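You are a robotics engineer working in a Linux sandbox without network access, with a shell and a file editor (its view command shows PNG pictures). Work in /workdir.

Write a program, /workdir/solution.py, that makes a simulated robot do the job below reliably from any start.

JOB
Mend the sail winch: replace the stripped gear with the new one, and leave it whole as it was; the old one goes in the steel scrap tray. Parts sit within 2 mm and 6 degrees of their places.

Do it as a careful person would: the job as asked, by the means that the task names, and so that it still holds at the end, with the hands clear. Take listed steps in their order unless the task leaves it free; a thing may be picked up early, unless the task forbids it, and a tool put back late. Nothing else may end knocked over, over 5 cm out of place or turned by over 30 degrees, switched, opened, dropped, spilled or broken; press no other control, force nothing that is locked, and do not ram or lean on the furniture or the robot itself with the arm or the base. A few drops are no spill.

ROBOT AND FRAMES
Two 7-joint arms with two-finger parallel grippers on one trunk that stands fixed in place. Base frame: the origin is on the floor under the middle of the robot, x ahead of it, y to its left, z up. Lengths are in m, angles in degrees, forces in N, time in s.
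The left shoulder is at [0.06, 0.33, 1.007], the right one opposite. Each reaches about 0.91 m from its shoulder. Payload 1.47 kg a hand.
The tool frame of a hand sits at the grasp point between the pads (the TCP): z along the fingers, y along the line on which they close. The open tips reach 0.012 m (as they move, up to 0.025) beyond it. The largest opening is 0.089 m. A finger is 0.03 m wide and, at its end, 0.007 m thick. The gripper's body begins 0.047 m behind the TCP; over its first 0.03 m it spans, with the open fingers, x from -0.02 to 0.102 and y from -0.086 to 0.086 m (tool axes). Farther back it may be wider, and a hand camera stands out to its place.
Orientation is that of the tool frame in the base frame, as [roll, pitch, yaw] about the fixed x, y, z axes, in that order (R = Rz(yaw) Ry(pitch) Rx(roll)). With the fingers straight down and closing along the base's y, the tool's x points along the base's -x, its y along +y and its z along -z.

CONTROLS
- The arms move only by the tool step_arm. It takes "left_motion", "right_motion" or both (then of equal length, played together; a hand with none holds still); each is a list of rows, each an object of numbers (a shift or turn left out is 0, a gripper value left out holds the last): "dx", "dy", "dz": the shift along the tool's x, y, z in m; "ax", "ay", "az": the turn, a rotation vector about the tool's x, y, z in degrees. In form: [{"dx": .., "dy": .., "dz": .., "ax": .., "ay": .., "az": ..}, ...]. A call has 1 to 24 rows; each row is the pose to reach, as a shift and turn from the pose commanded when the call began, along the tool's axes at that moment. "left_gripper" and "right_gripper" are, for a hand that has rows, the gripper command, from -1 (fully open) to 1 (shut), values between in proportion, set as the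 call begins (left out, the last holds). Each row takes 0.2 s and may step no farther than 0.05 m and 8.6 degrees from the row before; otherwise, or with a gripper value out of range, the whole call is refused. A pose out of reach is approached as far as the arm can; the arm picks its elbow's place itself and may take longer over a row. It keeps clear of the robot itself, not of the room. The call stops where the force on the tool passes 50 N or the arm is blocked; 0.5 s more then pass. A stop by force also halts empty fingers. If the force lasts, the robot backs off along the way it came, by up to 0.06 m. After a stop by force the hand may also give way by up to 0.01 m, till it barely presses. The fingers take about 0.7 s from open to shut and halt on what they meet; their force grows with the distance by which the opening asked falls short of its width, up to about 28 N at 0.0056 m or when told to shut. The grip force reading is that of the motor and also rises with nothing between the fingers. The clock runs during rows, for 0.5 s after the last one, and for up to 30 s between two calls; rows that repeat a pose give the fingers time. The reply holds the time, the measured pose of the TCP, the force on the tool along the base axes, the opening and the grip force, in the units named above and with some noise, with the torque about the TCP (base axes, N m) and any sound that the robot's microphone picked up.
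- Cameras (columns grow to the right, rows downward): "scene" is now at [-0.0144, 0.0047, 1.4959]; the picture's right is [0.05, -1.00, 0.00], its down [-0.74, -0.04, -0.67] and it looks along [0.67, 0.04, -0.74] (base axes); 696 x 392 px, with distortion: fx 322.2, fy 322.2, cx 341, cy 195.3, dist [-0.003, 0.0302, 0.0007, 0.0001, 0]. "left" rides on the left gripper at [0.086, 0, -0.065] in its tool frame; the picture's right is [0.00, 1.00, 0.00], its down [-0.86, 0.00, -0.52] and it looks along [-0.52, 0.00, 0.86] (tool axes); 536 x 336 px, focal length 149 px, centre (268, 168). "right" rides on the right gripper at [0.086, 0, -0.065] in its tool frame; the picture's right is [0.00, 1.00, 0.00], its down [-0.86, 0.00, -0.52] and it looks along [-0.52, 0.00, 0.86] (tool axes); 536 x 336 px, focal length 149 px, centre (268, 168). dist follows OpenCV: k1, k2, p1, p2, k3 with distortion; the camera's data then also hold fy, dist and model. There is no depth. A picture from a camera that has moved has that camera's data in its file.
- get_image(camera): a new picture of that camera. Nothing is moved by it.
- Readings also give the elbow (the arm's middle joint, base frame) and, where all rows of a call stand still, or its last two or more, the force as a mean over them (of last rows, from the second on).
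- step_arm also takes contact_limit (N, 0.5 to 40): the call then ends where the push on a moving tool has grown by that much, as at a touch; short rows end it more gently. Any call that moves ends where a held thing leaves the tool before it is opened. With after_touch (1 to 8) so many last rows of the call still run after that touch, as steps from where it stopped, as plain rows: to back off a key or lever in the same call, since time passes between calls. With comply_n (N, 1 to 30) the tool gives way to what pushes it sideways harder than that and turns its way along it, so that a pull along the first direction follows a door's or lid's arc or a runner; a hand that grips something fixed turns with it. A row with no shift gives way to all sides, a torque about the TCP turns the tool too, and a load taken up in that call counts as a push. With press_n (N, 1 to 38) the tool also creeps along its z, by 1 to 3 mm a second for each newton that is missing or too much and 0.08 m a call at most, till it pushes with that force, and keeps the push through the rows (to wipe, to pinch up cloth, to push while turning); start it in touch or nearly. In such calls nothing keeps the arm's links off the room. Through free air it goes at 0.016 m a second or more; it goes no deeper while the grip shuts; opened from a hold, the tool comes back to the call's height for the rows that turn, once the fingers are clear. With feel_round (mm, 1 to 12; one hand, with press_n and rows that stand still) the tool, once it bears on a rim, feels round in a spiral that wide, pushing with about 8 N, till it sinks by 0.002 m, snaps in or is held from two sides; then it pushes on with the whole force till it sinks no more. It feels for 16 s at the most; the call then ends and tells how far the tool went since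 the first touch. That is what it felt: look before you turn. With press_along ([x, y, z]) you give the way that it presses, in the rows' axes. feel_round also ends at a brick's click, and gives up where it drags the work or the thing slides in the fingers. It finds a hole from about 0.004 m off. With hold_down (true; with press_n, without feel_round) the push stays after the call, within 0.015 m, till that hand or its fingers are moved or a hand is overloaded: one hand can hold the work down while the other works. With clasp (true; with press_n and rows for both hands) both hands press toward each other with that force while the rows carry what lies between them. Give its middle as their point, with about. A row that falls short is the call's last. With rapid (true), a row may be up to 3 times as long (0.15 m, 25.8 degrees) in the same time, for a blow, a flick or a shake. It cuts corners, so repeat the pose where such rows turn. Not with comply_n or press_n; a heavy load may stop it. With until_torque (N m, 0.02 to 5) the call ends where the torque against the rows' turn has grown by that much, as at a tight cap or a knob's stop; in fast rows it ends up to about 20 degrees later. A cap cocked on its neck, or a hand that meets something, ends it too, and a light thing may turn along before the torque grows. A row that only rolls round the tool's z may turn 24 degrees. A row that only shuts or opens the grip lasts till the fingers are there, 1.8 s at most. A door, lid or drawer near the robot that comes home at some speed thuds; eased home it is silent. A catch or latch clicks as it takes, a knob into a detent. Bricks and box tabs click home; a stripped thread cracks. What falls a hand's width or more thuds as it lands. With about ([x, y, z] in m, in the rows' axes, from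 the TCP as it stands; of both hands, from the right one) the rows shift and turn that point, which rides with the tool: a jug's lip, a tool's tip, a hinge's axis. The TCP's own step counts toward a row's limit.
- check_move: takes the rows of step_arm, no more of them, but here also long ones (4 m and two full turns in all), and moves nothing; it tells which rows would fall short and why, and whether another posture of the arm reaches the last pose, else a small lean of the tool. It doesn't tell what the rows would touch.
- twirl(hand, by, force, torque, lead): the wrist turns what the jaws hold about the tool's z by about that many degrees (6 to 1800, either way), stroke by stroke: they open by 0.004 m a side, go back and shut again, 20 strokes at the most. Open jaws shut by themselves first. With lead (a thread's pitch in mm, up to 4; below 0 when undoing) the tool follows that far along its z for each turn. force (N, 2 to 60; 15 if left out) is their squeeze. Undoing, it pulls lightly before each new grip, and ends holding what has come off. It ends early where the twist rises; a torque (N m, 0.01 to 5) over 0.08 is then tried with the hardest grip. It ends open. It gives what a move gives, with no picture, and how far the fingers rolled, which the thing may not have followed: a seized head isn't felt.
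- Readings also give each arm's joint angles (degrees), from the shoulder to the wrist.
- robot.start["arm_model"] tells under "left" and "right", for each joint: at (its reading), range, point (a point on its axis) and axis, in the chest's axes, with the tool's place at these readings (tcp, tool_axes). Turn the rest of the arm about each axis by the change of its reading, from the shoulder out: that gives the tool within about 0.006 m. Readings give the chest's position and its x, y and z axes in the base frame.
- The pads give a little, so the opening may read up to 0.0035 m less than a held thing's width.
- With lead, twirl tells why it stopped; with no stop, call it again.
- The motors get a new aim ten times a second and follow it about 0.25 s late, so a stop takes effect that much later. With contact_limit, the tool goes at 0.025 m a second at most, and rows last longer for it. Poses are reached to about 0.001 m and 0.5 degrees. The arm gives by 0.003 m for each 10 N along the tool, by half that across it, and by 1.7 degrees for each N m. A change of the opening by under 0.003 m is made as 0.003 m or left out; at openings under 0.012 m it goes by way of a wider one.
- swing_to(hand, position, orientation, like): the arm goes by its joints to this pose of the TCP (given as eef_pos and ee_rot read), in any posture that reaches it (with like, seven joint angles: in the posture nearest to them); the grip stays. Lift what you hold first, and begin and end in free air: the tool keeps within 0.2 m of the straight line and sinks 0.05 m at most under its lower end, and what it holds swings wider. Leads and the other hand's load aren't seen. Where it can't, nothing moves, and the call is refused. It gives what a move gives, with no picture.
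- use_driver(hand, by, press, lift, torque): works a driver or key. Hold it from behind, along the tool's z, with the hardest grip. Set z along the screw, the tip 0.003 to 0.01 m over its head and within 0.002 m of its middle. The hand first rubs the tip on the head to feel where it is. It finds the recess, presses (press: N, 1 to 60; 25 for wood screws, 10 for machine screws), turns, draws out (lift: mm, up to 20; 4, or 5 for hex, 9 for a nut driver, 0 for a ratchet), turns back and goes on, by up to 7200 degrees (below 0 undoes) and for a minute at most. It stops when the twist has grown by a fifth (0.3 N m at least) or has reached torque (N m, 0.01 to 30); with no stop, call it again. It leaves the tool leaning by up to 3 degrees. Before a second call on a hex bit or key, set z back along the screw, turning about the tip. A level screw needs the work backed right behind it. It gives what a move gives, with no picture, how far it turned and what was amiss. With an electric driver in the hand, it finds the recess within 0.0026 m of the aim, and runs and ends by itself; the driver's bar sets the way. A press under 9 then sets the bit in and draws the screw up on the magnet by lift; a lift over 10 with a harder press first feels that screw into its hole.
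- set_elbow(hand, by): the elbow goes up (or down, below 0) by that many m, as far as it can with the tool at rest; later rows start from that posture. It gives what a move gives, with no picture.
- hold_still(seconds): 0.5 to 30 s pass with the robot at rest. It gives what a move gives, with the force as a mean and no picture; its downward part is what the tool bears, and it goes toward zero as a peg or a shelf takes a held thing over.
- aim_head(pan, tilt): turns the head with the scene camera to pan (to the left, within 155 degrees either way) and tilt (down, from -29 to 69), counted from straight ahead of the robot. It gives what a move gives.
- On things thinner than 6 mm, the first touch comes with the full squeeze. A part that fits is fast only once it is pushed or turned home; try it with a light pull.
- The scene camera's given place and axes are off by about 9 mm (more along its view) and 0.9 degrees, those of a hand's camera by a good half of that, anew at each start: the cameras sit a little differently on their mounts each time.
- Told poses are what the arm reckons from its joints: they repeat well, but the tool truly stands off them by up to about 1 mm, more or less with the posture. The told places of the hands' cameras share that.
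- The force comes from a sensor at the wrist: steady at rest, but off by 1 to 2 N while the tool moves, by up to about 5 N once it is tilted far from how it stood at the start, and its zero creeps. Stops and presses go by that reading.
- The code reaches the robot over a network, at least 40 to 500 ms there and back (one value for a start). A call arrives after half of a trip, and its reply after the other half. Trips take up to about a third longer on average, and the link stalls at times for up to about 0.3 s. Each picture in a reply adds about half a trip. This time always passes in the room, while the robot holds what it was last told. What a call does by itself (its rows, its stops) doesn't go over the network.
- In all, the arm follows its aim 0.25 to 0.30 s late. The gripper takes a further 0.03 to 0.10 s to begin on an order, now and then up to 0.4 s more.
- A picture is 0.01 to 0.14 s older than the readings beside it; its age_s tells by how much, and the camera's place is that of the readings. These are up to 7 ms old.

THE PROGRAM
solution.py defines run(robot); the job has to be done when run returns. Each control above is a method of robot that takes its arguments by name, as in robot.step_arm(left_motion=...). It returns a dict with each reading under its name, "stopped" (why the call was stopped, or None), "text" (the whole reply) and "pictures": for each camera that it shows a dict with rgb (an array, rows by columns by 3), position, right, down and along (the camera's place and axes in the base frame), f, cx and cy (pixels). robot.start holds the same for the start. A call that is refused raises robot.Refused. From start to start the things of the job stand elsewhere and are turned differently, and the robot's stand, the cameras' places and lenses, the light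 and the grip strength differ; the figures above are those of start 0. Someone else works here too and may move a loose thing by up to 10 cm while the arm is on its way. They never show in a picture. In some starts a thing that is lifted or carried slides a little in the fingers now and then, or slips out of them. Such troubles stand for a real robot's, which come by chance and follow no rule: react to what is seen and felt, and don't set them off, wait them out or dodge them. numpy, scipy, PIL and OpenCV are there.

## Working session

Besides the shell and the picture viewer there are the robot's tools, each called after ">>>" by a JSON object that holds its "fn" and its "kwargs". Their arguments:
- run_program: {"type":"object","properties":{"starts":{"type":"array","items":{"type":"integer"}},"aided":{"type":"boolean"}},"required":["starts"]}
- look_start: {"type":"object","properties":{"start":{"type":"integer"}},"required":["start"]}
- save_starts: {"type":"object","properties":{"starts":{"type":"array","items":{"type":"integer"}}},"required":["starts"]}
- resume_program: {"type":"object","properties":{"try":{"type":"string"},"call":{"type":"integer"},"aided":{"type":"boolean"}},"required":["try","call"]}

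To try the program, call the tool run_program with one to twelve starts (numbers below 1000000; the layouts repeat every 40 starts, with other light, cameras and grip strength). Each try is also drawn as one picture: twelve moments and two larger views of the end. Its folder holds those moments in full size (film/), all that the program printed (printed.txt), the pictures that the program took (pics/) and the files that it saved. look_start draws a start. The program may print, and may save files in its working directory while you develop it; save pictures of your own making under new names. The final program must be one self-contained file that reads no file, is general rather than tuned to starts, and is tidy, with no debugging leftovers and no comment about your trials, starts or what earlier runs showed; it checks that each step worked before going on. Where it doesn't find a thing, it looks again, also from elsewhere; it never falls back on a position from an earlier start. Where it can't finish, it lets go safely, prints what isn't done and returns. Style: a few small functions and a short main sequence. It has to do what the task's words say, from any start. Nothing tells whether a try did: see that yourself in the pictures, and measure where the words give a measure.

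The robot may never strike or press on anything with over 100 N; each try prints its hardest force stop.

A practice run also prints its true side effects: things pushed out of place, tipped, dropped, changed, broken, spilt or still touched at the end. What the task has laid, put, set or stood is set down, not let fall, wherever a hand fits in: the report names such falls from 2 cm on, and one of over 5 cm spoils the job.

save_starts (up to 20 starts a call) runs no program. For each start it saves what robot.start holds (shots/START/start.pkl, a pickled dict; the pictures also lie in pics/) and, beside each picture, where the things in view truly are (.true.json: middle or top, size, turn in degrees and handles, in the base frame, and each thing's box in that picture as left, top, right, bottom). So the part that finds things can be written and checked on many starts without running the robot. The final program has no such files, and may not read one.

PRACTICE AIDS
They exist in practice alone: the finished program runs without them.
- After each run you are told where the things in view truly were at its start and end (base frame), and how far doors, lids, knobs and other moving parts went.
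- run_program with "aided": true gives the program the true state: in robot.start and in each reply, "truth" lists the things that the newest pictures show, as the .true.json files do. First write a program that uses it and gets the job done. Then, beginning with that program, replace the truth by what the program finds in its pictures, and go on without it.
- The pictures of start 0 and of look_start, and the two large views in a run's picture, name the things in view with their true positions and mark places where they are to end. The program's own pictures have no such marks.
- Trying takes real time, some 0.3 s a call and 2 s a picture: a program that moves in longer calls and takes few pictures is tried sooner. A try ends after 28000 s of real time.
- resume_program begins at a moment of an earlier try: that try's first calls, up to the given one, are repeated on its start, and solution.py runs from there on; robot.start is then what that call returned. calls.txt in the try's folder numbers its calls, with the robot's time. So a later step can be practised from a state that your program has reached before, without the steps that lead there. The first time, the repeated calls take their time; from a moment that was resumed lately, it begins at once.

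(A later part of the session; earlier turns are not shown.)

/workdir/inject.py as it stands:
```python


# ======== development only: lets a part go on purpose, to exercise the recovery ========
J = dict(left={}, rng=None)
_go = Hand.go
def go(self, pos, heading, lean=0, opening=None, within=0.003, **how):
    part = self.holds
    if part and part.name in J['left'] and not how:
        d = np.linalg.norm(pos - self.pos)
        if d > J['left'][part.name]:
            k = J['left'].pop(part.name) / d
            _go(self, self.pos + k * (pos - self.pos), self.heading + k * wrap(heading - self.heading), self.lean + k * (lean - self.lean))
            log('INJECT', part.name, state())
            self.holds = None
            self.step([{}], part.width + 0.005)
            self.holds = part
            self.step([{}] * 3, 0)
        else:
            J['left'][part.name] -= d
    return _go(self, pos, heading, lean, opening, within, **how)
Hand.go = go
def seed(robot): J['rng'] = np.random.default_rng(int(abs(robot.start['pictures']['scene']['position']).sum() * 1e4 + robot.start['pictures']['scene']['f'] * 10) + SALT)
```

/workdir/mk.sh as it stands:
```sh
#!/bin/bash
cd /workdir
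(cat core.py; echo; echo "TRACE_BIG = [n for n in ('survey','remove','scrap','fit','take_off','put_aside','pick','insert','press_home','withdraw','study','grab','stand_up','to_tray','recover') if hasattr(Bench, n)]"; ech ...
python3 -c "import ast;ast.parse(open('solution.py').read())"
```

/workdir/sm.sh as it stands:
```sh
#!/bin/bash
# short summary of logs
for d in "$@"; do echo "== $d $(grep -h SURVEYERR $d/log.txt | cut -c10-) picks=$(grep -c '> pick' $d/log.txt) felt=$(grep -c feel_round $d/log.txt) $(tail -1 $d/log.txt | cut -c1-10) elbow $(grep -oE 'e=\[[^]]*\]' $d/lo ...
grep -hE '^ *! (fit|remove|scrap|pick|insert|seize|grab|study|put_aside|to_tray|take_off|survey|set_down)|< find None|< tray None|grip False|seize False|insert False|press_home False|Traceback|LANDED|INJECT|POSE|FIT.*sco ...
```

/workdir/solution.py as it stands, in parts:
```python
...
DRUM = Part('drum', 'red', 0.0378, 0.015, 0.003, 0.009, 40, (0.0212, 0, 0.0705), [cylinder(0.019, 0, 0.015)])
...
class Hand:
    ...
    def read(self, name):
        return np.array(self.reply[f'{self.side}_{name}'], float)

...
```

>>> {"fn": "run_program", "kwargs": {"starts": [137,104,107], "aided": true}}

```text
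start 137: the program ran to its end; ended at 334 s after 200 calls; force stops 0; side effects: none; picture: runs/029_start137/film.png
truly, at the start (base frame, m): new gear middle [0.612, -0.137, 0.767], turned -107.0 degrees; gear cover middle [0.705, -0.08, 0.798], turned -90.0 degrees; winch drum middle [0.705, -0.059, 0.818], turned -90.0 degrees; steel scrap tray top [0.725, 0.08, 0.744], turned -90.0 degrees; peg block middle [0.612, -0.137, 0.755], turned -107.0 degrees; battery hatch middle [0.632, 0.259, 0.751], turned -90.0 degrees
truly, at the end (base frame, m): new gear middle [0.705, -0.077, 0.796], turned -106.0 degrees; gear cover middle [0.705, -0.08, 0.798], turned -90.0 degrees; winch drum middle [0.705, -0.059, 0.818], turned -91.0 degrees; stripped gear middle [0.728, 0.083, 0.751], turned 15.0 degrees; steel scrap tray top [0.725, 0.08, 0.744], turned -90.0 degrees; peg block middle [0.612, -0.137, 0.755], turned -107.0 degrees; steel scrap tray middle [0.725, 0.08, 0.75], turned -90.0 degrees; leaflet middle [0.92, -0.147, 0.873], turned -89.0 degrees; crystal holder middle [0.745, 0.217, 0.761], turned -90.0 degrees; crystal block middle [0.745, 0.217, 0.748], turned -90.0 degrees; battery hatch middle [0.632, 0.259, 0.751], turned -90.0 degrees; radio module middle [0.74, 0.285, 0.754], turned -90.0 degrees

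start 104: the program ran to its end; ended at 360 s after 203 calls; force stops 0; side effects: none; picture: runs/029_start104/film.png
truly, at the start (base frame, m): new gear middle [0.753, 0.236, 0.767], turned -39.0 degrees; gear cover middle [0.661, 0.336, 0.798], turned -45.0 degrees; winch drum middle [0.646, 0.351, 0.818], turned -45.0 degrees; steel scrap tray top [0.605, 0.251, 0.744], turned -70.0 degrees; battery hatch middle [0.37, 0.524, 0.751], turned -45.0 degrees; crystal holder middle [0.479, 0.574, 0.761], turned -45.0 degrees; crystal block middle [0.479, 0.574, 0.748], turned -45.0 degrees; radio module middle [0.428, 0.619, 0.754], turned -45.0 degrees; steel scrap tray middle [0.605, 0.251, 0.75], turned -70.0 degrees; cream radio set middle [0.315, 0.746, 0.787], turned -45.0 degrees
truly, at the end (base frame, m): gear cover middle [0.661, 0.336, 0.798], turned -45.0 degrees; winch drum middle [0.646, 0.351, 0.818], turned -44.0 degrees; stripped gear middle [0.604, 0.252, 0.751], turned -128.0 degrees; steel scrap tray top [0.605, 0.251, 0.744], turned -70.0 degrees; steel scrap tray middle [0.605, 0.251, 0.75], turned -70.0 degrees; peg block middle [0.753, 0.236, 0.755], turned -39.0 degrees; leaflet middle [0.879, 0.425, 0.873], turned -48.0 degrees; door middle [0.511, -0.511, 0.999], turned to 0.0 degrees (shut 0.0, open 100.0); crystal holder middle [0.479, 0.574, 0.761], turned -45.0 degrees; crystal block middle [0.479, 0.574, 0.748], turned -45.0 degrees; battery hatch middle [0.37, 0.524, 0.751], turned -45.0 degrees; radio module middle [0.428, 0.619, 0.754], turned -45.0 degrees; door lever middle [0.306, -0.715, 1.021], turned to -0.0 degrees (shut 0.0, open 40.0)
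truly, parts that move: door turns from 0 (shut) to 100 (open) degrees: 0 at the start, 0 to 0 on the way, 0 at the end; door lever turns from 0 (shut) to 40 (open) degrees: -0 at the start, -0 to -0 on the way, -0 at the end

start 107: the program ran to its end; ended at 439 s after 294 calls; force stops 0; side effects: none; picture: runs/029_start107/film.png
truly, at the start (base frame, m): new gear middle [0.781, 0.115, 0.767], turned -81.0 degrees; gear cover middle [0.697, 0.23, 0.798], turned -45.0 degrees; winch drum middle [0.682, 0.245, 0.818], turned -45.0 degrees; steel scrap tray top [0.602, 0.191, 0.744], turned 106.0 degrees; crystal holder middle [0.515, 0.468, 0.761], turned -45.0 degrees; radio module middle [0.463, 0.513, 0.754], turned -45.0 degrees; battery hatch middle [0.405, 0.418, 0.751], turned -45.0 degrees; crystal block middle [0.515, 0.468, 0.748], turned -45.0 degrees; cream radio set middle [0.351, 0.64, 0.787], turned -45.0 degrees; leaflet middle [0.489, 0.778, 0.873], turned -45.0 degrees; leaflet middle [0.8, 0.377, 0.873], turned -44.0 degrees; steel scrap tray middle [0.602, 0.191, 0.75], turned 106.0 degrees
truly, at the end (base frame, m): gear cover middle [0.697, 0.23, 0.798], turned -45.0 degrees; winch drum middle [0.682, 0.245, 0.818], turned -38.0 degrees; stripped gear middle [0.602, 0.191, 0.751], turned -105.0 degrees; steel scrap tray top [0.602, 0.191, 0.744], turned 106.0 degrees; steel scrap tray middle [0.602, 0.191, 0.75], turned 106.0 degrees; leaflet middle [0.8, 0.377, 0.873], turned -44.0 degrees; peg block middle [0.781, 0.115, 0.755], turned -81.0 degrees; crystal holder middle [0.515, 0.468, 0.761], turned -45.0 degrees; crystal block middle [0.515, 0.468, 0.748], turned -45.0 degrees; battery hatch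 middle [0.405, 0.418, 0.751], turned -45.0 degrees; door middle [0.546, -0.617, 0.999], turned to 0.0 degrees (shut 0.0, open 100.0); radio module middle [0.463, 0.513, 0.754], turned -45.0 degrees
truly, parts that move: door turns from 0 (shut) to 100 (open) degrees: 0 at the start, 0 to 0 on the way, 0 at the end
```

```bash
cd /workdir && N=14 ./sm.sh runs/029_start137 runs/029_start104 runs/029_start107
```

```text
== runs/029_start137  [ 0.8 -0.6  0. ] 0.16 picks=3 felt=1 END t=334  elbow -0.29 -0.14
 INJECT drum t=61 p=[ 29.3 39.3 124.9]
 ! put_aside slip t=64 p=[ 29.4 39. 125.3]
 LANDED drum 8 ([29.0, 128.0, 7.0], 'tilt', 0, 'yaw', -1)
 POSE [ 30. 128. 9.] tilt 3 ('true', [29.0, 128.0, 7.0], 0)
 < find None 
== runs/029_start104  [-0.   0.3  0.3] -0.03 picks=4 felt=2 END t=359  elbow 0.3 0.45
 INJECT stripped gear t=143 p=[ -7.1 47.1 124.9]
 ! to_tray slip t=147 p=[ -7. 47.2 124.9]
 LANDED stripped gear 10 ([-195.0, 66.0, 7.0], 'tilt', 180, 'yaw', -24)
== runs/029_start107  [-0.1  1.  -0.3] -0.10 picks=3 felt=1 END t=439  elbow 0.26 0.42
 INJECT cover t=94 p=[ 80.7 29.2 126.2]
 ! put_aside slip t=96 p=[ 80.8 29. 126.1]
 LANDED cover 9 ([132.0, 117.0, 12.0], 'tilt', 180, 'yaw', -64)
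 POSE [132. 118. 15.] tilt 175 ('true', [132.0, 117.0, 12.0], 180)
 POSE [175. 34. 20.] tilt 93 ('true', [175.0, 33.0, 18.0], 90)
 POSE [147. 112. 14.] tilt 3 ('true', [148.0, 112.0, 12.0], 0)
 < seize False t=294 p=[-135.7 20.8 76.4]
```

View /workdir/runs/029_start137/film.png

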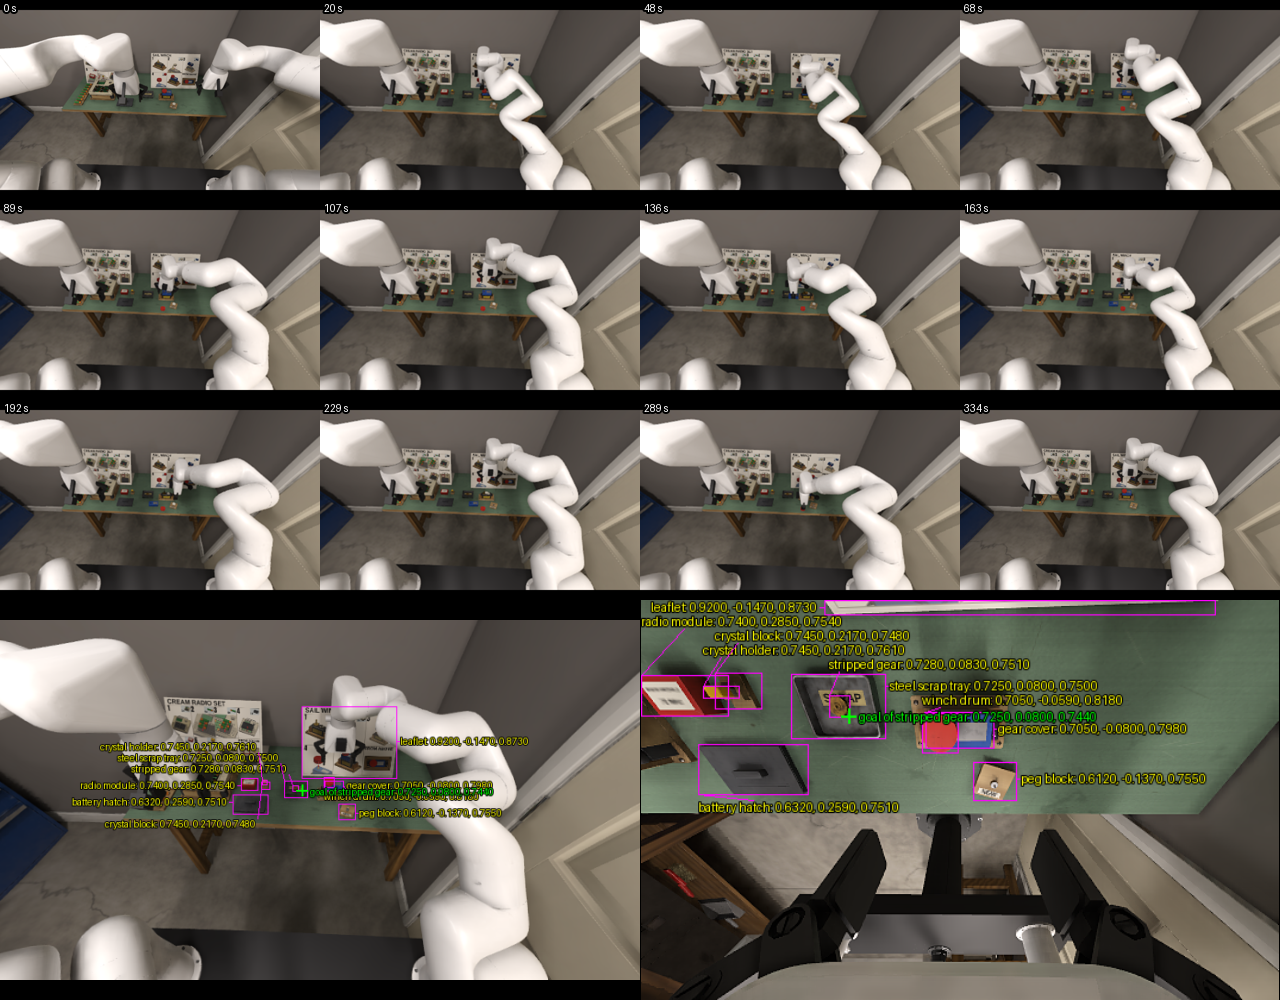

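```bash
cd /workdir && cat > x7.py <<'EOF'
SALT = 5
_main = run
def run(robot):
    seed(robot); rng = J['rng']
    J['left'] = {DRUM.name: rng.uniform(0.035, 0.075)}
    _main(robot)
EOF
./mk.sh && cat inject.py x7.py >> solution.py && python3 -c "import ast;ast.parse(open('solution.py').read())" && echo ok
```

```text
ok
```

>>> {"fn": "run_program", "kwargs": {"starts": [137,136,138,139,101,102,103,106], "aided": true}}

```text
start 137: the program ran to its end; ended at 96 s after 54 calls; force stops 0; side effects: sw drum on the floor; picture: runs/030_start137/film.png
truly, at the start (base frame, m): new gear middle [0.612, -0.137, 0.767], turned -107.0 degrees; gear cover middle [0.705, -0.08, 0.798], turned -90.0 degrees; winch drum middle [0.705, -0.059, 0.818], turned -90.0 degrees; steel scrap tray top [0.725, 0.08, 0.744], turned -90.0 degrees; peg block middle [0.612, -0.137, 0.755], turned -107.0 degrees; battery hatch middle [0.632, 0.259, 0.751], turned -90.0 degrees
truly, at the end (base frame, m): new gear middle [0.612, -0.137, 0.767], turned -107.0 degrees; gear cover middle [0.705, -0.08, 0.798], turned -90.0 degrees; winch drum middle [-0.988, -0.097, 0.019], turned -23.0 degrees; steel scrap tray top [0.725, 0.08, 0.744], turned -90.0 degrees; peg block middle [0.612, -0.138, 0.755], turned -107.0 degrees; steel scrap tray middle [0.725, 0.08, 0.75], turned -90.0 degrees; leaflet middle [0.92, -0.147, 0.873], turned -89.0 degrees; crystal holder middle [0.745, 0.217, 0.761], turned -90.0 degrees; crystal block middle [0.745, 0.217, 0.748], turned -90.0 degrees; battery hatch middle [0.632, 0.259, 0.751], turned -90.0 degrees
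Stopped: the drum is lost. Not done: take off the drum, take off the cover, scrap the stripped gear, fit the new gear, refit the cover, refit the drum, check the tray.

start 136: the program ran to its end; ended at 307 s after 206 calls; force stops 1, the hardest at 50 N; side effects: none; picture: runs/030_start136/film.png
truly, at the start (base frame, m): new gear middle [0.572, -0.178, 0.767], turned -80.0 degrees; gear cover middle [0.655, -0.13, 0.798], turned -90.0 degrees; winch drum middle [0.655, -0.109, 0.818], turned -90.0 degrees; steel scrap tray top [0.675, 0.03, 0.744], turned -90.0 degrees; battery hatch middle [0.582, 0.209, 0.751], turned -90.0 degrees; crystal holder middle [0.695, 0.167, 0.761], turned -90.0 degrees; steel scrap tray middle [0.675, 0.03, 0.75], turned -90.0 degrees; crystal block middle [0.695, 0.167, 0.748], turned -90.0 degrees; radio module middle [0.69, 0.235, 0.754], turned -90.0 degrees; peg block middle [0.572, -0.178, 0.755], turned -80.0 degrees
truly, at the end (base frame, m): new gear middle [0.655, -0.127, 0.796], turned -35.0 degrees; gear cover middle [0.655, -0.13, 0.798], turned -90.0 degrees; winch drum middle [0.655, -0.109, 0.818], turned 10.0 degrees; stripped gear middle [0.677, 0.031, 0.751], turned -60.0 degrees; steel scrap tray top [0.675, 0.03, 0.744], turned -90.0 degrees; peg block middle [0.572, -0.178, 0.755], turned -80.0 degrees; steel scrap tray middle [0.675, 0.03, 0.75], turned -90.0 degrees; leaflet middle [0.863, -0.148, 0.873], turned -95.0 degrees; crystal holder middle [0.695, 0.167, 0.761], turned -90.0 degrees; crystal block middle [0.695, 0.167, 0.748], turned -90.0 degrees; battery hatch middle [0.582, 0.209, 0.751], turned -90.0 degrees; radio module middle [0.69, 0.235, 0.754],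 turned -90.0 degrees

start 138: the program ran to its end; ended at 335 s after 206 calls; force stops 0; side effects: none; picture: runs/030_start138/film.png
truly, at the start (base frame, m): new gear middle [0.557, -0.166, 0.767], turned -117.0 degrees; gear cover middle [0.655, -0.03, 0.798], turned -90.0 degrees; winch drum middle [0.655, -0.009, 0.818], turned -90.0 degrees; steel scrap tray top [0.729, 0.044, 0.744], turned -87.0 degrees; battery hatch middle [0.582, 0.309, 0.751], turned -90.0 degrees; peg block middle [0.557, -0.166, 0.755], turned -117.0 degrees; crystal holder middle [0.695, 0.267, 0.761], turned -90.0 degrees; crystal block middle [0.695, 0.267, 0.748], turned -90.0 degrees; steel scrap tray middle [0.729, 0.044, 0.75], turned -87.0 degrees; radio module middle [0.69, 0.335, 0.754], turned -90.0 degrees
truly, at the end (base frame, m): new gear middle [0.655, -0.027, 0.796], turned -116.0 degrees; gear cover middle [0.655, -0.03, 0.798], turned -90.0 degrees; winch drum middle [0.655, -0.009, 0.818], turned -41.0 degrees; stripped gear middle [0.73, 0.046, 0.751], turned 15.0 degrees; steel scrap tray top [0.729, 0.044, 0.744], turned -87.0 degrees; steel scrap tray middle [0.729, 0.044, 0.75], turned -87.0 degrees; peg block middle [0.556, -0.167, 0.755], turned -117.0 degrees; leaflet middle [0.897, -0.002, 0.873], turned -90.0 degrees; crystal holder middle [0.695, 0.267, 0.761], turned -90.0 degrees; crystal block middle [0.695, 0.267, 0.748], turned -90.0 degrees; battery hatch middle [0.582, 0.309, 0.751], turned -90.0 degrees; radio module middle [0.69, 0.335, 0.754], turned -90.0 degrees

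start 139: the program ran to its end; ended at 93 s after 58 calls; force stops 0; side effects: sw drum on the floor; picture: runs/030_start139/film.png
truly, at the start (base frame, m): new gear middle [0.726, 0.204, 0.767], turned -70.0 degrees; gear cover middle [0.626, 0.3, 0.798], turned -45.0 degrees; winch drum middle [0.611, 0.315, 0.818], turned -45.0 degrees; steel scrap tray top [0.574, 0.218, 0.744], turned 77.0 degrees; battery hatch middle [0.335, 0.489, 0.751], turned -45.0 degrees; crystal holder middle [0.444, 0.539, 0.761], turned -45.0 degrees; crystal block middle [0.444, 0.539, 0.748], turned -45.0 degrees; radio module middle [0.393, 0.583, 0.754], turned -45.0 degrees; cream radio set middle [0.28, 0.711, 0.787], turned -45.0 degrees; steel scrap tray middle [0.574, 0.218, 0.75], turned 77.0 degrees
truly, at the end (base frame, m): new gear middle [0.726, 0.204, 0.767], turned -70.0 degrees; gear cover middle [0.626, 0.3, 0.798], turned -45.0 degrees; winch drum middle [0.543, 0.013, 0.007], turned -127.0 degrees; steel scrap tray top [0.574, 0.218, 0.744], turned 77.0 degrees; steel scrap tray middle [0.574, 0.218, 0.75], turned 77.0 degrees; peg block middle [0.726, 0.204, 0.755], turned -70.0 degrees; door middle [0.475, -0.546, 0.999], turned to 0.0 degrees (shut 0.0, open 100.0); leaflet middle [0.795, 0.456, 0.873], turned -46.0 degrees; crystal holder middle [0.444, 0.539, 0.761], turned -45.0 degrees; crystal block middle [0.444, 0.539, 0.748], turned -45.0 degrees; battery hatch middle [0.335, 0.489, 0.751], turned -45.0 degrees
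truly, parts that move: door turns from 0 (shut) to 100 (open) degrees: 0 at the start, 0 to 0 on the way, 0 at the end
Stopped: the drum is lost. Not done: take off the drum, take off the cover, scrap the stripped gear, fit the new gear, refit the cover, refit the drum, check the tray.

start 101: the program ran to its end; ended at 123 s after 68 calls; force stops 0; side effects: panel door leaf is still touched; sw drum is still touched; picture: runs/030_start101/film.png
truly, at the start (base frame, m): new gear middle [0.65, -0.232, 0.767], turned -80.0 degrees; gear cover middle [0.655, -0.08, 0.798], turned -90.0 degrees; winch drum middle [0.655, -0.059, 0.818], turned -90.0 degrees; steel scrap tray top [0.562, -0.089, 0.744], turned -156.0 degrees; steel scrap tray middle [0.562, -0.089, 0.75], turned -156.0 degrees; peg block middle [0.65, -0.232, 0.755], turned -80.0 degrees; battery hatch middle [0.582, 0.259, 0.751], turned -90.0 degrees
truly, at the end (base frame, m): new gear middle [0.65, -0.232, 0.767], turned -80.0 degrees; gear cover middle [0.655, -0.08, 0.798], turned -90.0 degrees; winch drum middle [0.545, -0.192, 0.776], turned -147.0 degrees; steel scrap tray top [0.562, -0.089, 0.744], turned -156.0 degrees; steel scrap tray middle [0.562, -0.089, 0.75], turned -156.0 degrees; peg block middle [0.65, -0.232, 0.755], turned -80.0 degrees; leaflet middle [0.862, -0.075, 0.873], turned -88.0 degrees; battery hatch middle [0.582, 0.259, 0.751], turned -90.0 degrees; crystal holder middle [0.695, 0.217, 0.761], turned -90.0 degrees
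Stopped: the arm was stopped: stopped in row 11 (right hand): the arm was blocked; the commanded pose is now the measured one. Not done: take off the drum, take off the cover, scrap the stripped gear, fit the new gear, refit the cover, refit the drum, check the tray.

start 102: the program ran to its end; ended at 89 s after 60 calls; force stops 0; side effects: sw drum on the floor; picture: runs/030_start102/film.png
truly, at the start (base frame, m): new gear middle [0.627, -0.278, 0.767], turned -83.0 degrees; gear cover middle [0.655, -0.08, 0.798], turned -90.0 degrees; winch drum middle [0.655, -0.059, 0.818], turned -90.0 degrees; steel scrap tray top [0.675, 0.08, 0.744], turned -90.0 degrees; battery hatch middle [0.582, 0.259, 0.751], turned -90.0 degrees; crystal holder middle [0.695, 0.217, 0.761], turned -90.0 degrees; steel scrap tray middle [0.675, 0.08, 0.75], turned -90.0 degrees; crystal block middle [0.695, 0.217, 0.748], turned -90.0 degrees; radio module middle [0.69, 0.285, 0.754], turned -90.0 degrees; peg block middle [0.627, -0.278, 0.755], turned -83.0 degrees
truly, at the end (base frame, m): new gear middle [0.627, -0.278, 0.767], turned -83.0 degrees; gear cover middle [0.655, -0.08, 0.798], turned -90.0 degrees; winch drum middle [0.75, -0.488, 0.007], turned 19.0 degrees; steel scrap tray top [0.675, 0.08, 0.744], turned -90.0 degrees; peg block middle [0.627, -0.278, 0.755], turned -83.0 degrees; steel scrap tray middle [0.675, 0.08, 0.75], turned -90.0 degrees; leaflet middle [0.865, -0.025, 0.873], turned -100.0 degrees; crystal holder middle [0.695, 0.217, 0.761], turned -90.0 degrees; crystal block middle [0.695, 0.217, 0.748], turned -90.0 degrees; battery hatch middle [0.582, 0.259, 0.751], turned -90.0 degrees
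Stopped: the drum is lost. Not done: take off the drum, take off the cover, scrap the stripped gear, fit the new gear, refit the cover, refit the drum, check the tray.

start 103: the program ran to its end; ended at 404 s after 242 calls; force stops 0; side effects: none; picture: runs/030_start103/film.png
truly, at the start (base frame, m): new gear middle [0.625, -0.201, 0.767], turned -120.0 degrees; gear cover middle [0.705, -0.08, 0.798], turned -90.0 degrees; winch drum middle [0.705, -0.059, 0.818], turned -90.0 degrees; steel scrap tray top [0.725, 0.08, 0.744], turned -90.0 degrees; peg block middle [0.625, -0.201, 0.755], turned -120.0 degrees; battery hatch middle [0.632, 0.259, 0.751], turned -90.0 degrees
truly, at the end (base frame, m): new gear middle [0.705, -0.077, 0.796], turned -120.0 degrees; gear cover middle [0.705, -0.08, 0.798], turned -90.0 degrees; winch drum middle [0.705, -0.059, 0.818], turned -65.0 degrees; stripped gear middle [0.728, 0.084, 0.751], turned 15.0 degrees; steel scrap tray top [0.725, 0.08, 0.744], turned -90.0 degrees; peg block middle [0.625, -0.201, 0.755], turned -120.0 degrees; steel scrap tray middle [0.725, 0.08, 0.75], turned -90.0 degrees; leaflet middle [0.912, -0.175, 0.873], turned -81.0 degrees; crystal holder middle [0.745, 0.217, 0.761], turned -90.0 degrees; crystal block middle [0.745, 0.217, 0.748], turned -90.0 degrees; battery hatch middle [0.632, 0.259, 0.751], turned -90.0 degrees; radio module middle [0.74, 0.285, 0.754], turned -90.0 degrees

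start 106: the program ran to its end; ended at 92 s after 57 calls; force stops 0; side effects: sw drum is still touched; picture: runs/030_start106/film.png
truly, at the start (base frame, m): new gear middle [0.701, -0.411, 0.767], turned -66.0 degrees; gear cover middle [0.705, -0.23, 0.798], turned -90.0 degrees; winch drum middle [0.705, -0.209, 0.818], turned -90.0 degrees; steel scrap tray top [0.725, -0.07, 0.744], turned -90.0 degrees; battery hatch middle [0.632, 0.109, 0.751], turned -90.0 degrees
truly, at the end (base frame, m): new gear middle [0.701, -0.411, 0.767], turned -66.0 degrees; gear cover middle [0.705, -0.23, 0.798], turned -90.0 degrees; winch drum middle [0.124, -0.096, 0.065], turned -132.0 degrees; steel scrap tray top [0.725, -0.07, 0.744], turned -90.0 degrees; peg block middle [0.701, -0.411, 0.755], turned -66.0 degrees; leaflet middle [0.913, -0.318, 0.873], turned -98.0 degrees; steel scrap tray middle [0.725, -0.07, 0.75], turned -90.0 degrees; crystal holder middle [0.745, 0.067, 0.761], turned -90.0 degrees; crystal block middle [0.745, 0.067, 0.748], turned -90.0 degrees; battery hatch middle [0.632, 0.109, 0.751], turned -90.0 degrees
Stopped: the drum is lost. Not done: take off the drum, take off the cover, scrap the stripped gear, fit the new gear, refit the cover, refit the drum, check the tray.
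```

```bash
cd /workdir && N=14 ./sm.sh runs/030_start*; tail -45 runs/030_start101/log.txt | cut -c1-230
```

```text
== runs/030_start101  [-0.3  0.5 -0.2] -0.12 picks=0 felt=0 END t=123  elbow -0.44 -0.14
 INJECT drum t=58 p=[ 43.2 23.4 124.5]
 ! put_aside slip t=61 p=[ 44. 23.2 124.5]
 LANDED drum 8 ([176.0, 125.0, 7.0], 'tilt', 180, 'yaw', -107)
 POSE [176. 125. 9.] tilt 177 ('true', [176.0, 125.0, 7.0], 180)
 . {} the right forearm leant on something, up to 47 N stops so far: 1 stopped in row 11 (right hand): the arm was block
 ! set_down Trouble('the arm was stopped: stopped in row 11 (right hand): the arm was blocked; the commanded pose is now
 ! stand_up Trouble('the arm was stopped: stopped in row 11 (right hand): the arm was blocked; the commanded pose is now
! remove Trouble('the arm was stopped: stopped in row 11 (right hand): the arm was blocked; the commanded pose is now th
 . {} the right forearm leant on something, up to 40 N stops so far: 2 stopped in row 1 (right hand): the arm was blocke
 ! put_aside Trouble('the arm was stopped: stopped in row 1 (right hand): the arm was blocked; the commanded pose is now
Stopped: the arm was stopped: stopped in row 11 (right hand): the arm was blocked; the commanded pose is now the measured one. Not done: take off the drum, take off the cover, scrap the stripped gear, fit the new gear, refit the cover, refit the drum, check the tray.
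== runs/030_start102  [-0.4 -0.2 -0.6] 0.10 picks=0 felt=0 END t=88 p elbow -0.25 -0.14
 INJECT drum t=57 p=[ 14.4 27.8 124.8]
 ! put_aside slip t=60 p=[ 14.4 27.8 124.7]
 LANDED drum 8 ([-408.0, -94.0, -732.0], 'tilt', 180, 'yaw', 109)
 ! study Trouble('the drum is lost') t=87 p=[-50.2 80.3 220.1]
! remove Trouble('the drum is lost') t=87 p=[-50.2 80.3 220.1]
Stopped: the drum is lost. Not done: take off the drum, take off the cover, scrap the stripped gear, fit the new gear, refit the cover, refit the drum, check the tray.
== runs/030_start103  [ 1.1  0.2 -0.3] 0.05 picks=3 felt=3 END t=404  elbow -0.26 -0.12
 INJECT drum t=54 p=[ 6.2 51.2 125.8]
 ! put_aside slip t=57 p=[ 6.2 51. 125.6]
 LANDED drum 8 ([4.0, 57.0, 19.0], 'tilt', 90, 'yaw', -1)
 POSE [ 6. 57. 20.] tilt 95 ('true', [4.0, 57.0, 19.0], 90)
 POSE [ 92. 100. 8.] tilt 2 ('true', [91.0, 100.0, 7.0], 0)
 < find None 
== runs/030_start106  [ 0.   1.5 -2. ] -0.09 picks=0 felt=0 END t=92 p elbow -0.26 -0.16
 INJECT drum t=59 p=[ 16.1 30. 126.5]
 ! put_aside slip t=62 p=[ 15.9 29.8 126.3]
 LANDED drum 8 ([133.0, 580.0, -673.0], 'tilt', 90, 'yaw', -42)
 ! study Trouble('the drum is lost') t=90 p=[-48.7 79.8 219.8]
! remove Trouble('the drum is lost') t=90 p=[-48.7 79.8 219.8]
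Stopped: the drum is lost. Not done: take off the drum, take off the cover, scrap the stripped gear, fit the new gear, refit the cover, refit the drum, check the tray.
== runs/030_start136  [-0.1 -0.3 -0.2] -0.00 picks=3 felt=2 END t=307  elbow -0.32 -0.13
 INJECT drum t=55 p=[ 33. 47.4 124.7]
 ! put_aside slip t=58 p=[ 32.9 47.2 124.5]
 LANDED drum 8 ([32.0, 82.0, 7.0], 'tilt', 0, 'yaw', 6)
 POSE [32. 82. 9.] tilt 4 ('true', [32.0, 82.0, 7.0], 0)
 < find None 
 . {'press_n': 20, 'comply_n': 2} heard: snap stops so far: 1, the hardest at 50 N stopped in row 4 (right hand): the fo
== runs/030_start137  [ 0.7 -0.6  0. ] 0.35 picks=0 felt=0 END t=96 p elbow -0.21 -0.14
 INJECT drum t=60 p=[ 27.6 28.8 125.7]
 ! put_aside slip t=63 p=[ 27.3 28.6 125.3]
 LANDED drum 8 ([-114.0, 1450.0, -721.0], 'tilt', 90, 'yaw', -113)
 ! study Trouble('the drum is lost') t=94 p=[-50.4 80.7 220.2]
! remove Trouble('the drum is lost') t=94 p=[-50.4 80.7 220.2]
Stopped: the drum is lost. Not done: take off the drum, take off the cover, scrap the stripped gear, fit the new gear, refit the cover, refit the drum, check the tray.
== runs/030_start138  [-0.5  0.6 -0.3] -0.12 picks=3 felt=1 END t=334  elbow -0.28 -0.14
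 INJECT drum t=61 p=[ 9. 58.4 126. ]
 ! put_aside slip t=64 p=[ 9.3 58.3 125.7]
 LANDED drum 8 ([14.0, 60.0, 7.0], 'tilt', 0, 'yaw', -41)
 POSE [14. 61. 9.] tilt 4 ('true', [14.0, 60.0, 7.0], 0)
== runs/030_start139  [-0.5  0.9 -0.3] -0.06 picks=0 felt=0 END t=93 p elbow 0.33 0.41
 INJECT drum t=61 p=[ 45. 29.5 125.4]
 ! put_aside slip t=63 p=[ 45. 29.3 125.3]
 LANDED drum 8 ([-144.0, 261.0, -733.0], 'tilt', 0, 'yaw', -82)
 ! study Trouble('the drum is lost') t=91 p=[-50. 80. 219.6]
! remove Trouble('the drum is lost') t=91 p=[-50. 80. 219.6]
Stopped: the drum is lost. Not done: take off the drum, take off the cover, scrap the stripped gear, fit the new gear, refit the cover, refit the drum, check the tray.
  > take_off (drum)
      . {'contact_limit': 2}  touch t=40 p=[ 20.6  -0.2 110.9] h=-0.1 l=0.1 w=0.0139 F=[-0.1 -0.1  0.9] e=[-0.14  1.15]
    < feel_top -0.0001 t=40 p=[ 20.6  -0.2 110.9] h=-0.1 l=0.1 w=0.0139 F=[-0.1 -0.1  0.9] e=[-0.14  1.15]
    < grip True t=47 p=[20.3 -0.3 99.4] h=-0.3 l=-0.1 w=0.0381 F=[-1.8 -2.2  0.8] e=[-0.14  1.15]
    . {} heard: pop  t=56 p=[ 21.    0.8 109.9] h=-0.1 l=0.0 w=0.0381 F=[0.2 0.5 0.1] e=[-0.14  1.15]
  < take_off -0.0001 t=57 p=[ 21.1  -0.3 125.2] h=-0.2 l=-0.4 w=0.0381 F=[-0.1  0.   0.1] e=[-0.15  1.16]
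  > put_aside ()
    < free_spot [0.5687 0.0278 0.7398] 
    < plan ([0.5687 0.0278 0.7683], 89.6979, 0) 
    INJECT drum t=58 p=[ 43.2  23.4 124.5] h=-0.3 l=-0.1 w=0.0381 F=[-0.1  0.  -0.1] e=[-0.14  1.17]
    . {} heard: thud  t=59 p=[ 44.   23.3 124.5] h=-0.2 l=-0.0 w=0.0428 F=[-0.1  0.2  0.3] e=[-0.14  1.17]
  ! put_aside Mishap('a part slipped out of the fingers') t=61 p=[ 44.   23.2 124.5] h=-0.2 l=-0.0 w=0.0000 F=[0.2 0.2 0.1] e=[-0.14  1.17]
  look 8
  LANDED drum 8 ([176.0, 125.0, 7.0], 'tilt', 180, 'yaw', -107)
  > take_off (drum)
    < feel_top -0.0040 t=70 p=[ 21.2  -0.1 106.6] h=0.1 l=-0.2 w=0.0143 F=[0. 0. 0.] e=[-0.14  1.15]
  < take_off None t=70 p=[ 21.2  -0.1 106.6] h=0.1 l=-0.2 w=0.0143 F=[0. 0. 0.] e=[-0.14  1.15]
  > stand_up (drum, False)
    > study (drum)
      look 9
      look 10
      look 11
      look 12
      look 13
      FIT drum at [176. 126.   0.] score 0.97 views to 13
    < study ([0.5294 0.0959 0.7484], rot) t=95 p=[178.1 165.  145. ] h=-92.9 l=0.3 w=0.0887 F=[0.1 0.  0.2] e=[-0.22  1.23]
        POSE [176. 125.   9.] tilt 177 ('true', [176.0, 125.0, 7.0], 180)
    > grab (drum, [0.5294 0.0959 0.7484], rot)
      < plan ([0.5294 0.0959 0.7699], 159.8804, 0) 
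        < grip True t=111 p=[176.  125.2  30. ] h=70.4 l=0.0 w=0.0381 F=[0.  0.  0.1] e=[-0.15  1.17]
      < seize True t=113 p=[176.2 126.2  55.6] h=69.8 l=0.1 w=0.0381 F=[0.  0.6 0. ] e=[-0.15  1.19]
    < grab -78 t=114 p=[175.7 126.1 124.9] h=69.9 l=-0.4 w=0.0381 F=[0.1 0.2 0. ] e=[-0.17  1.21]
    < free_spot [ 0.5542 -0.2021  0.7398] 
      . {} the right forearm leant on something, up to 47 N stops so far: 1 stopped in row 11 (right hand): the arm was blocked; the commanded pose is now the measured one t=122 p=[-121.3  129.9   40.4] h=105.9 l=-75.9 w=0.0381 F=
    ! set_down Trouble('the arm was stopped: stopped in row 11 (right hand): the arm was blocked; the commanded pose is now the measured one') t=122 p=[-121.3  129.9   40.4] h=105.9 l=-75.9 w=0.0381 F=[0.8 0.  0.2] e=[-0.44  1.05]
  ! stand_up Trouble('the arm was stopped: stopped in row 11 (right hand): the arm was blocked; the commanded pose is now the measured one') t=122 p=[-121.3  129.9   40.4] h=105.9 l=-75.9 w=0.0381 F=[0.8 0.  0.2] e=[-0.44  1.05]
! remove Trouble('the arm was stopped: stopped in row 11 (right hand): the arm was blocked; the commanded pose is now the measured one') t=122 p=[-121.3  129.9   40.4] h=105.9 l=-75.9 w=0.0381 F=[0.8 0.  0.2] e=[-0.44  1.05]
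> withdraw ()
  > put_aside ()
    < free_spot [0.6007 0.0478 0.7398] 
    < plan ([0.6007 0.0478 0.7683], -164.2458, 0) 
    . {} the right forearm leant on something, up to 40 N stops so far: 2 stopped in row 1 (right hand): the arm was blocked; the commanded pose is now the measured one t=123 p=[-118.1  130.5   41.3] h=106.4 l=-76.0 w=0.0381 F=[ 0
  ! put_aside Trouble('the arm was stopped: stopped in row 1 (right hand): the arm was blocked; the commanded pose is now the measured one') t=123 p=[-118.1  130.5   41.3] h=106.4 l=-76.0 w=0.0381 F=[ 0.5  0.3 -0.3] e=[-0.44  1.05
< withdraw None t=123 p=[-118.1  130.5   41.3] h=106.4 l=-76.0 w=0.0381 F=[ 0.5  0.3 -0.3] e=[-0.44  1.05]
END t=123 p=[-118.1  130.5   41.3] h=106.4 l=-76.0 w=0.0381 F=[ 0.5  0.3 -0.3] e=[-0.44  1.05]
```

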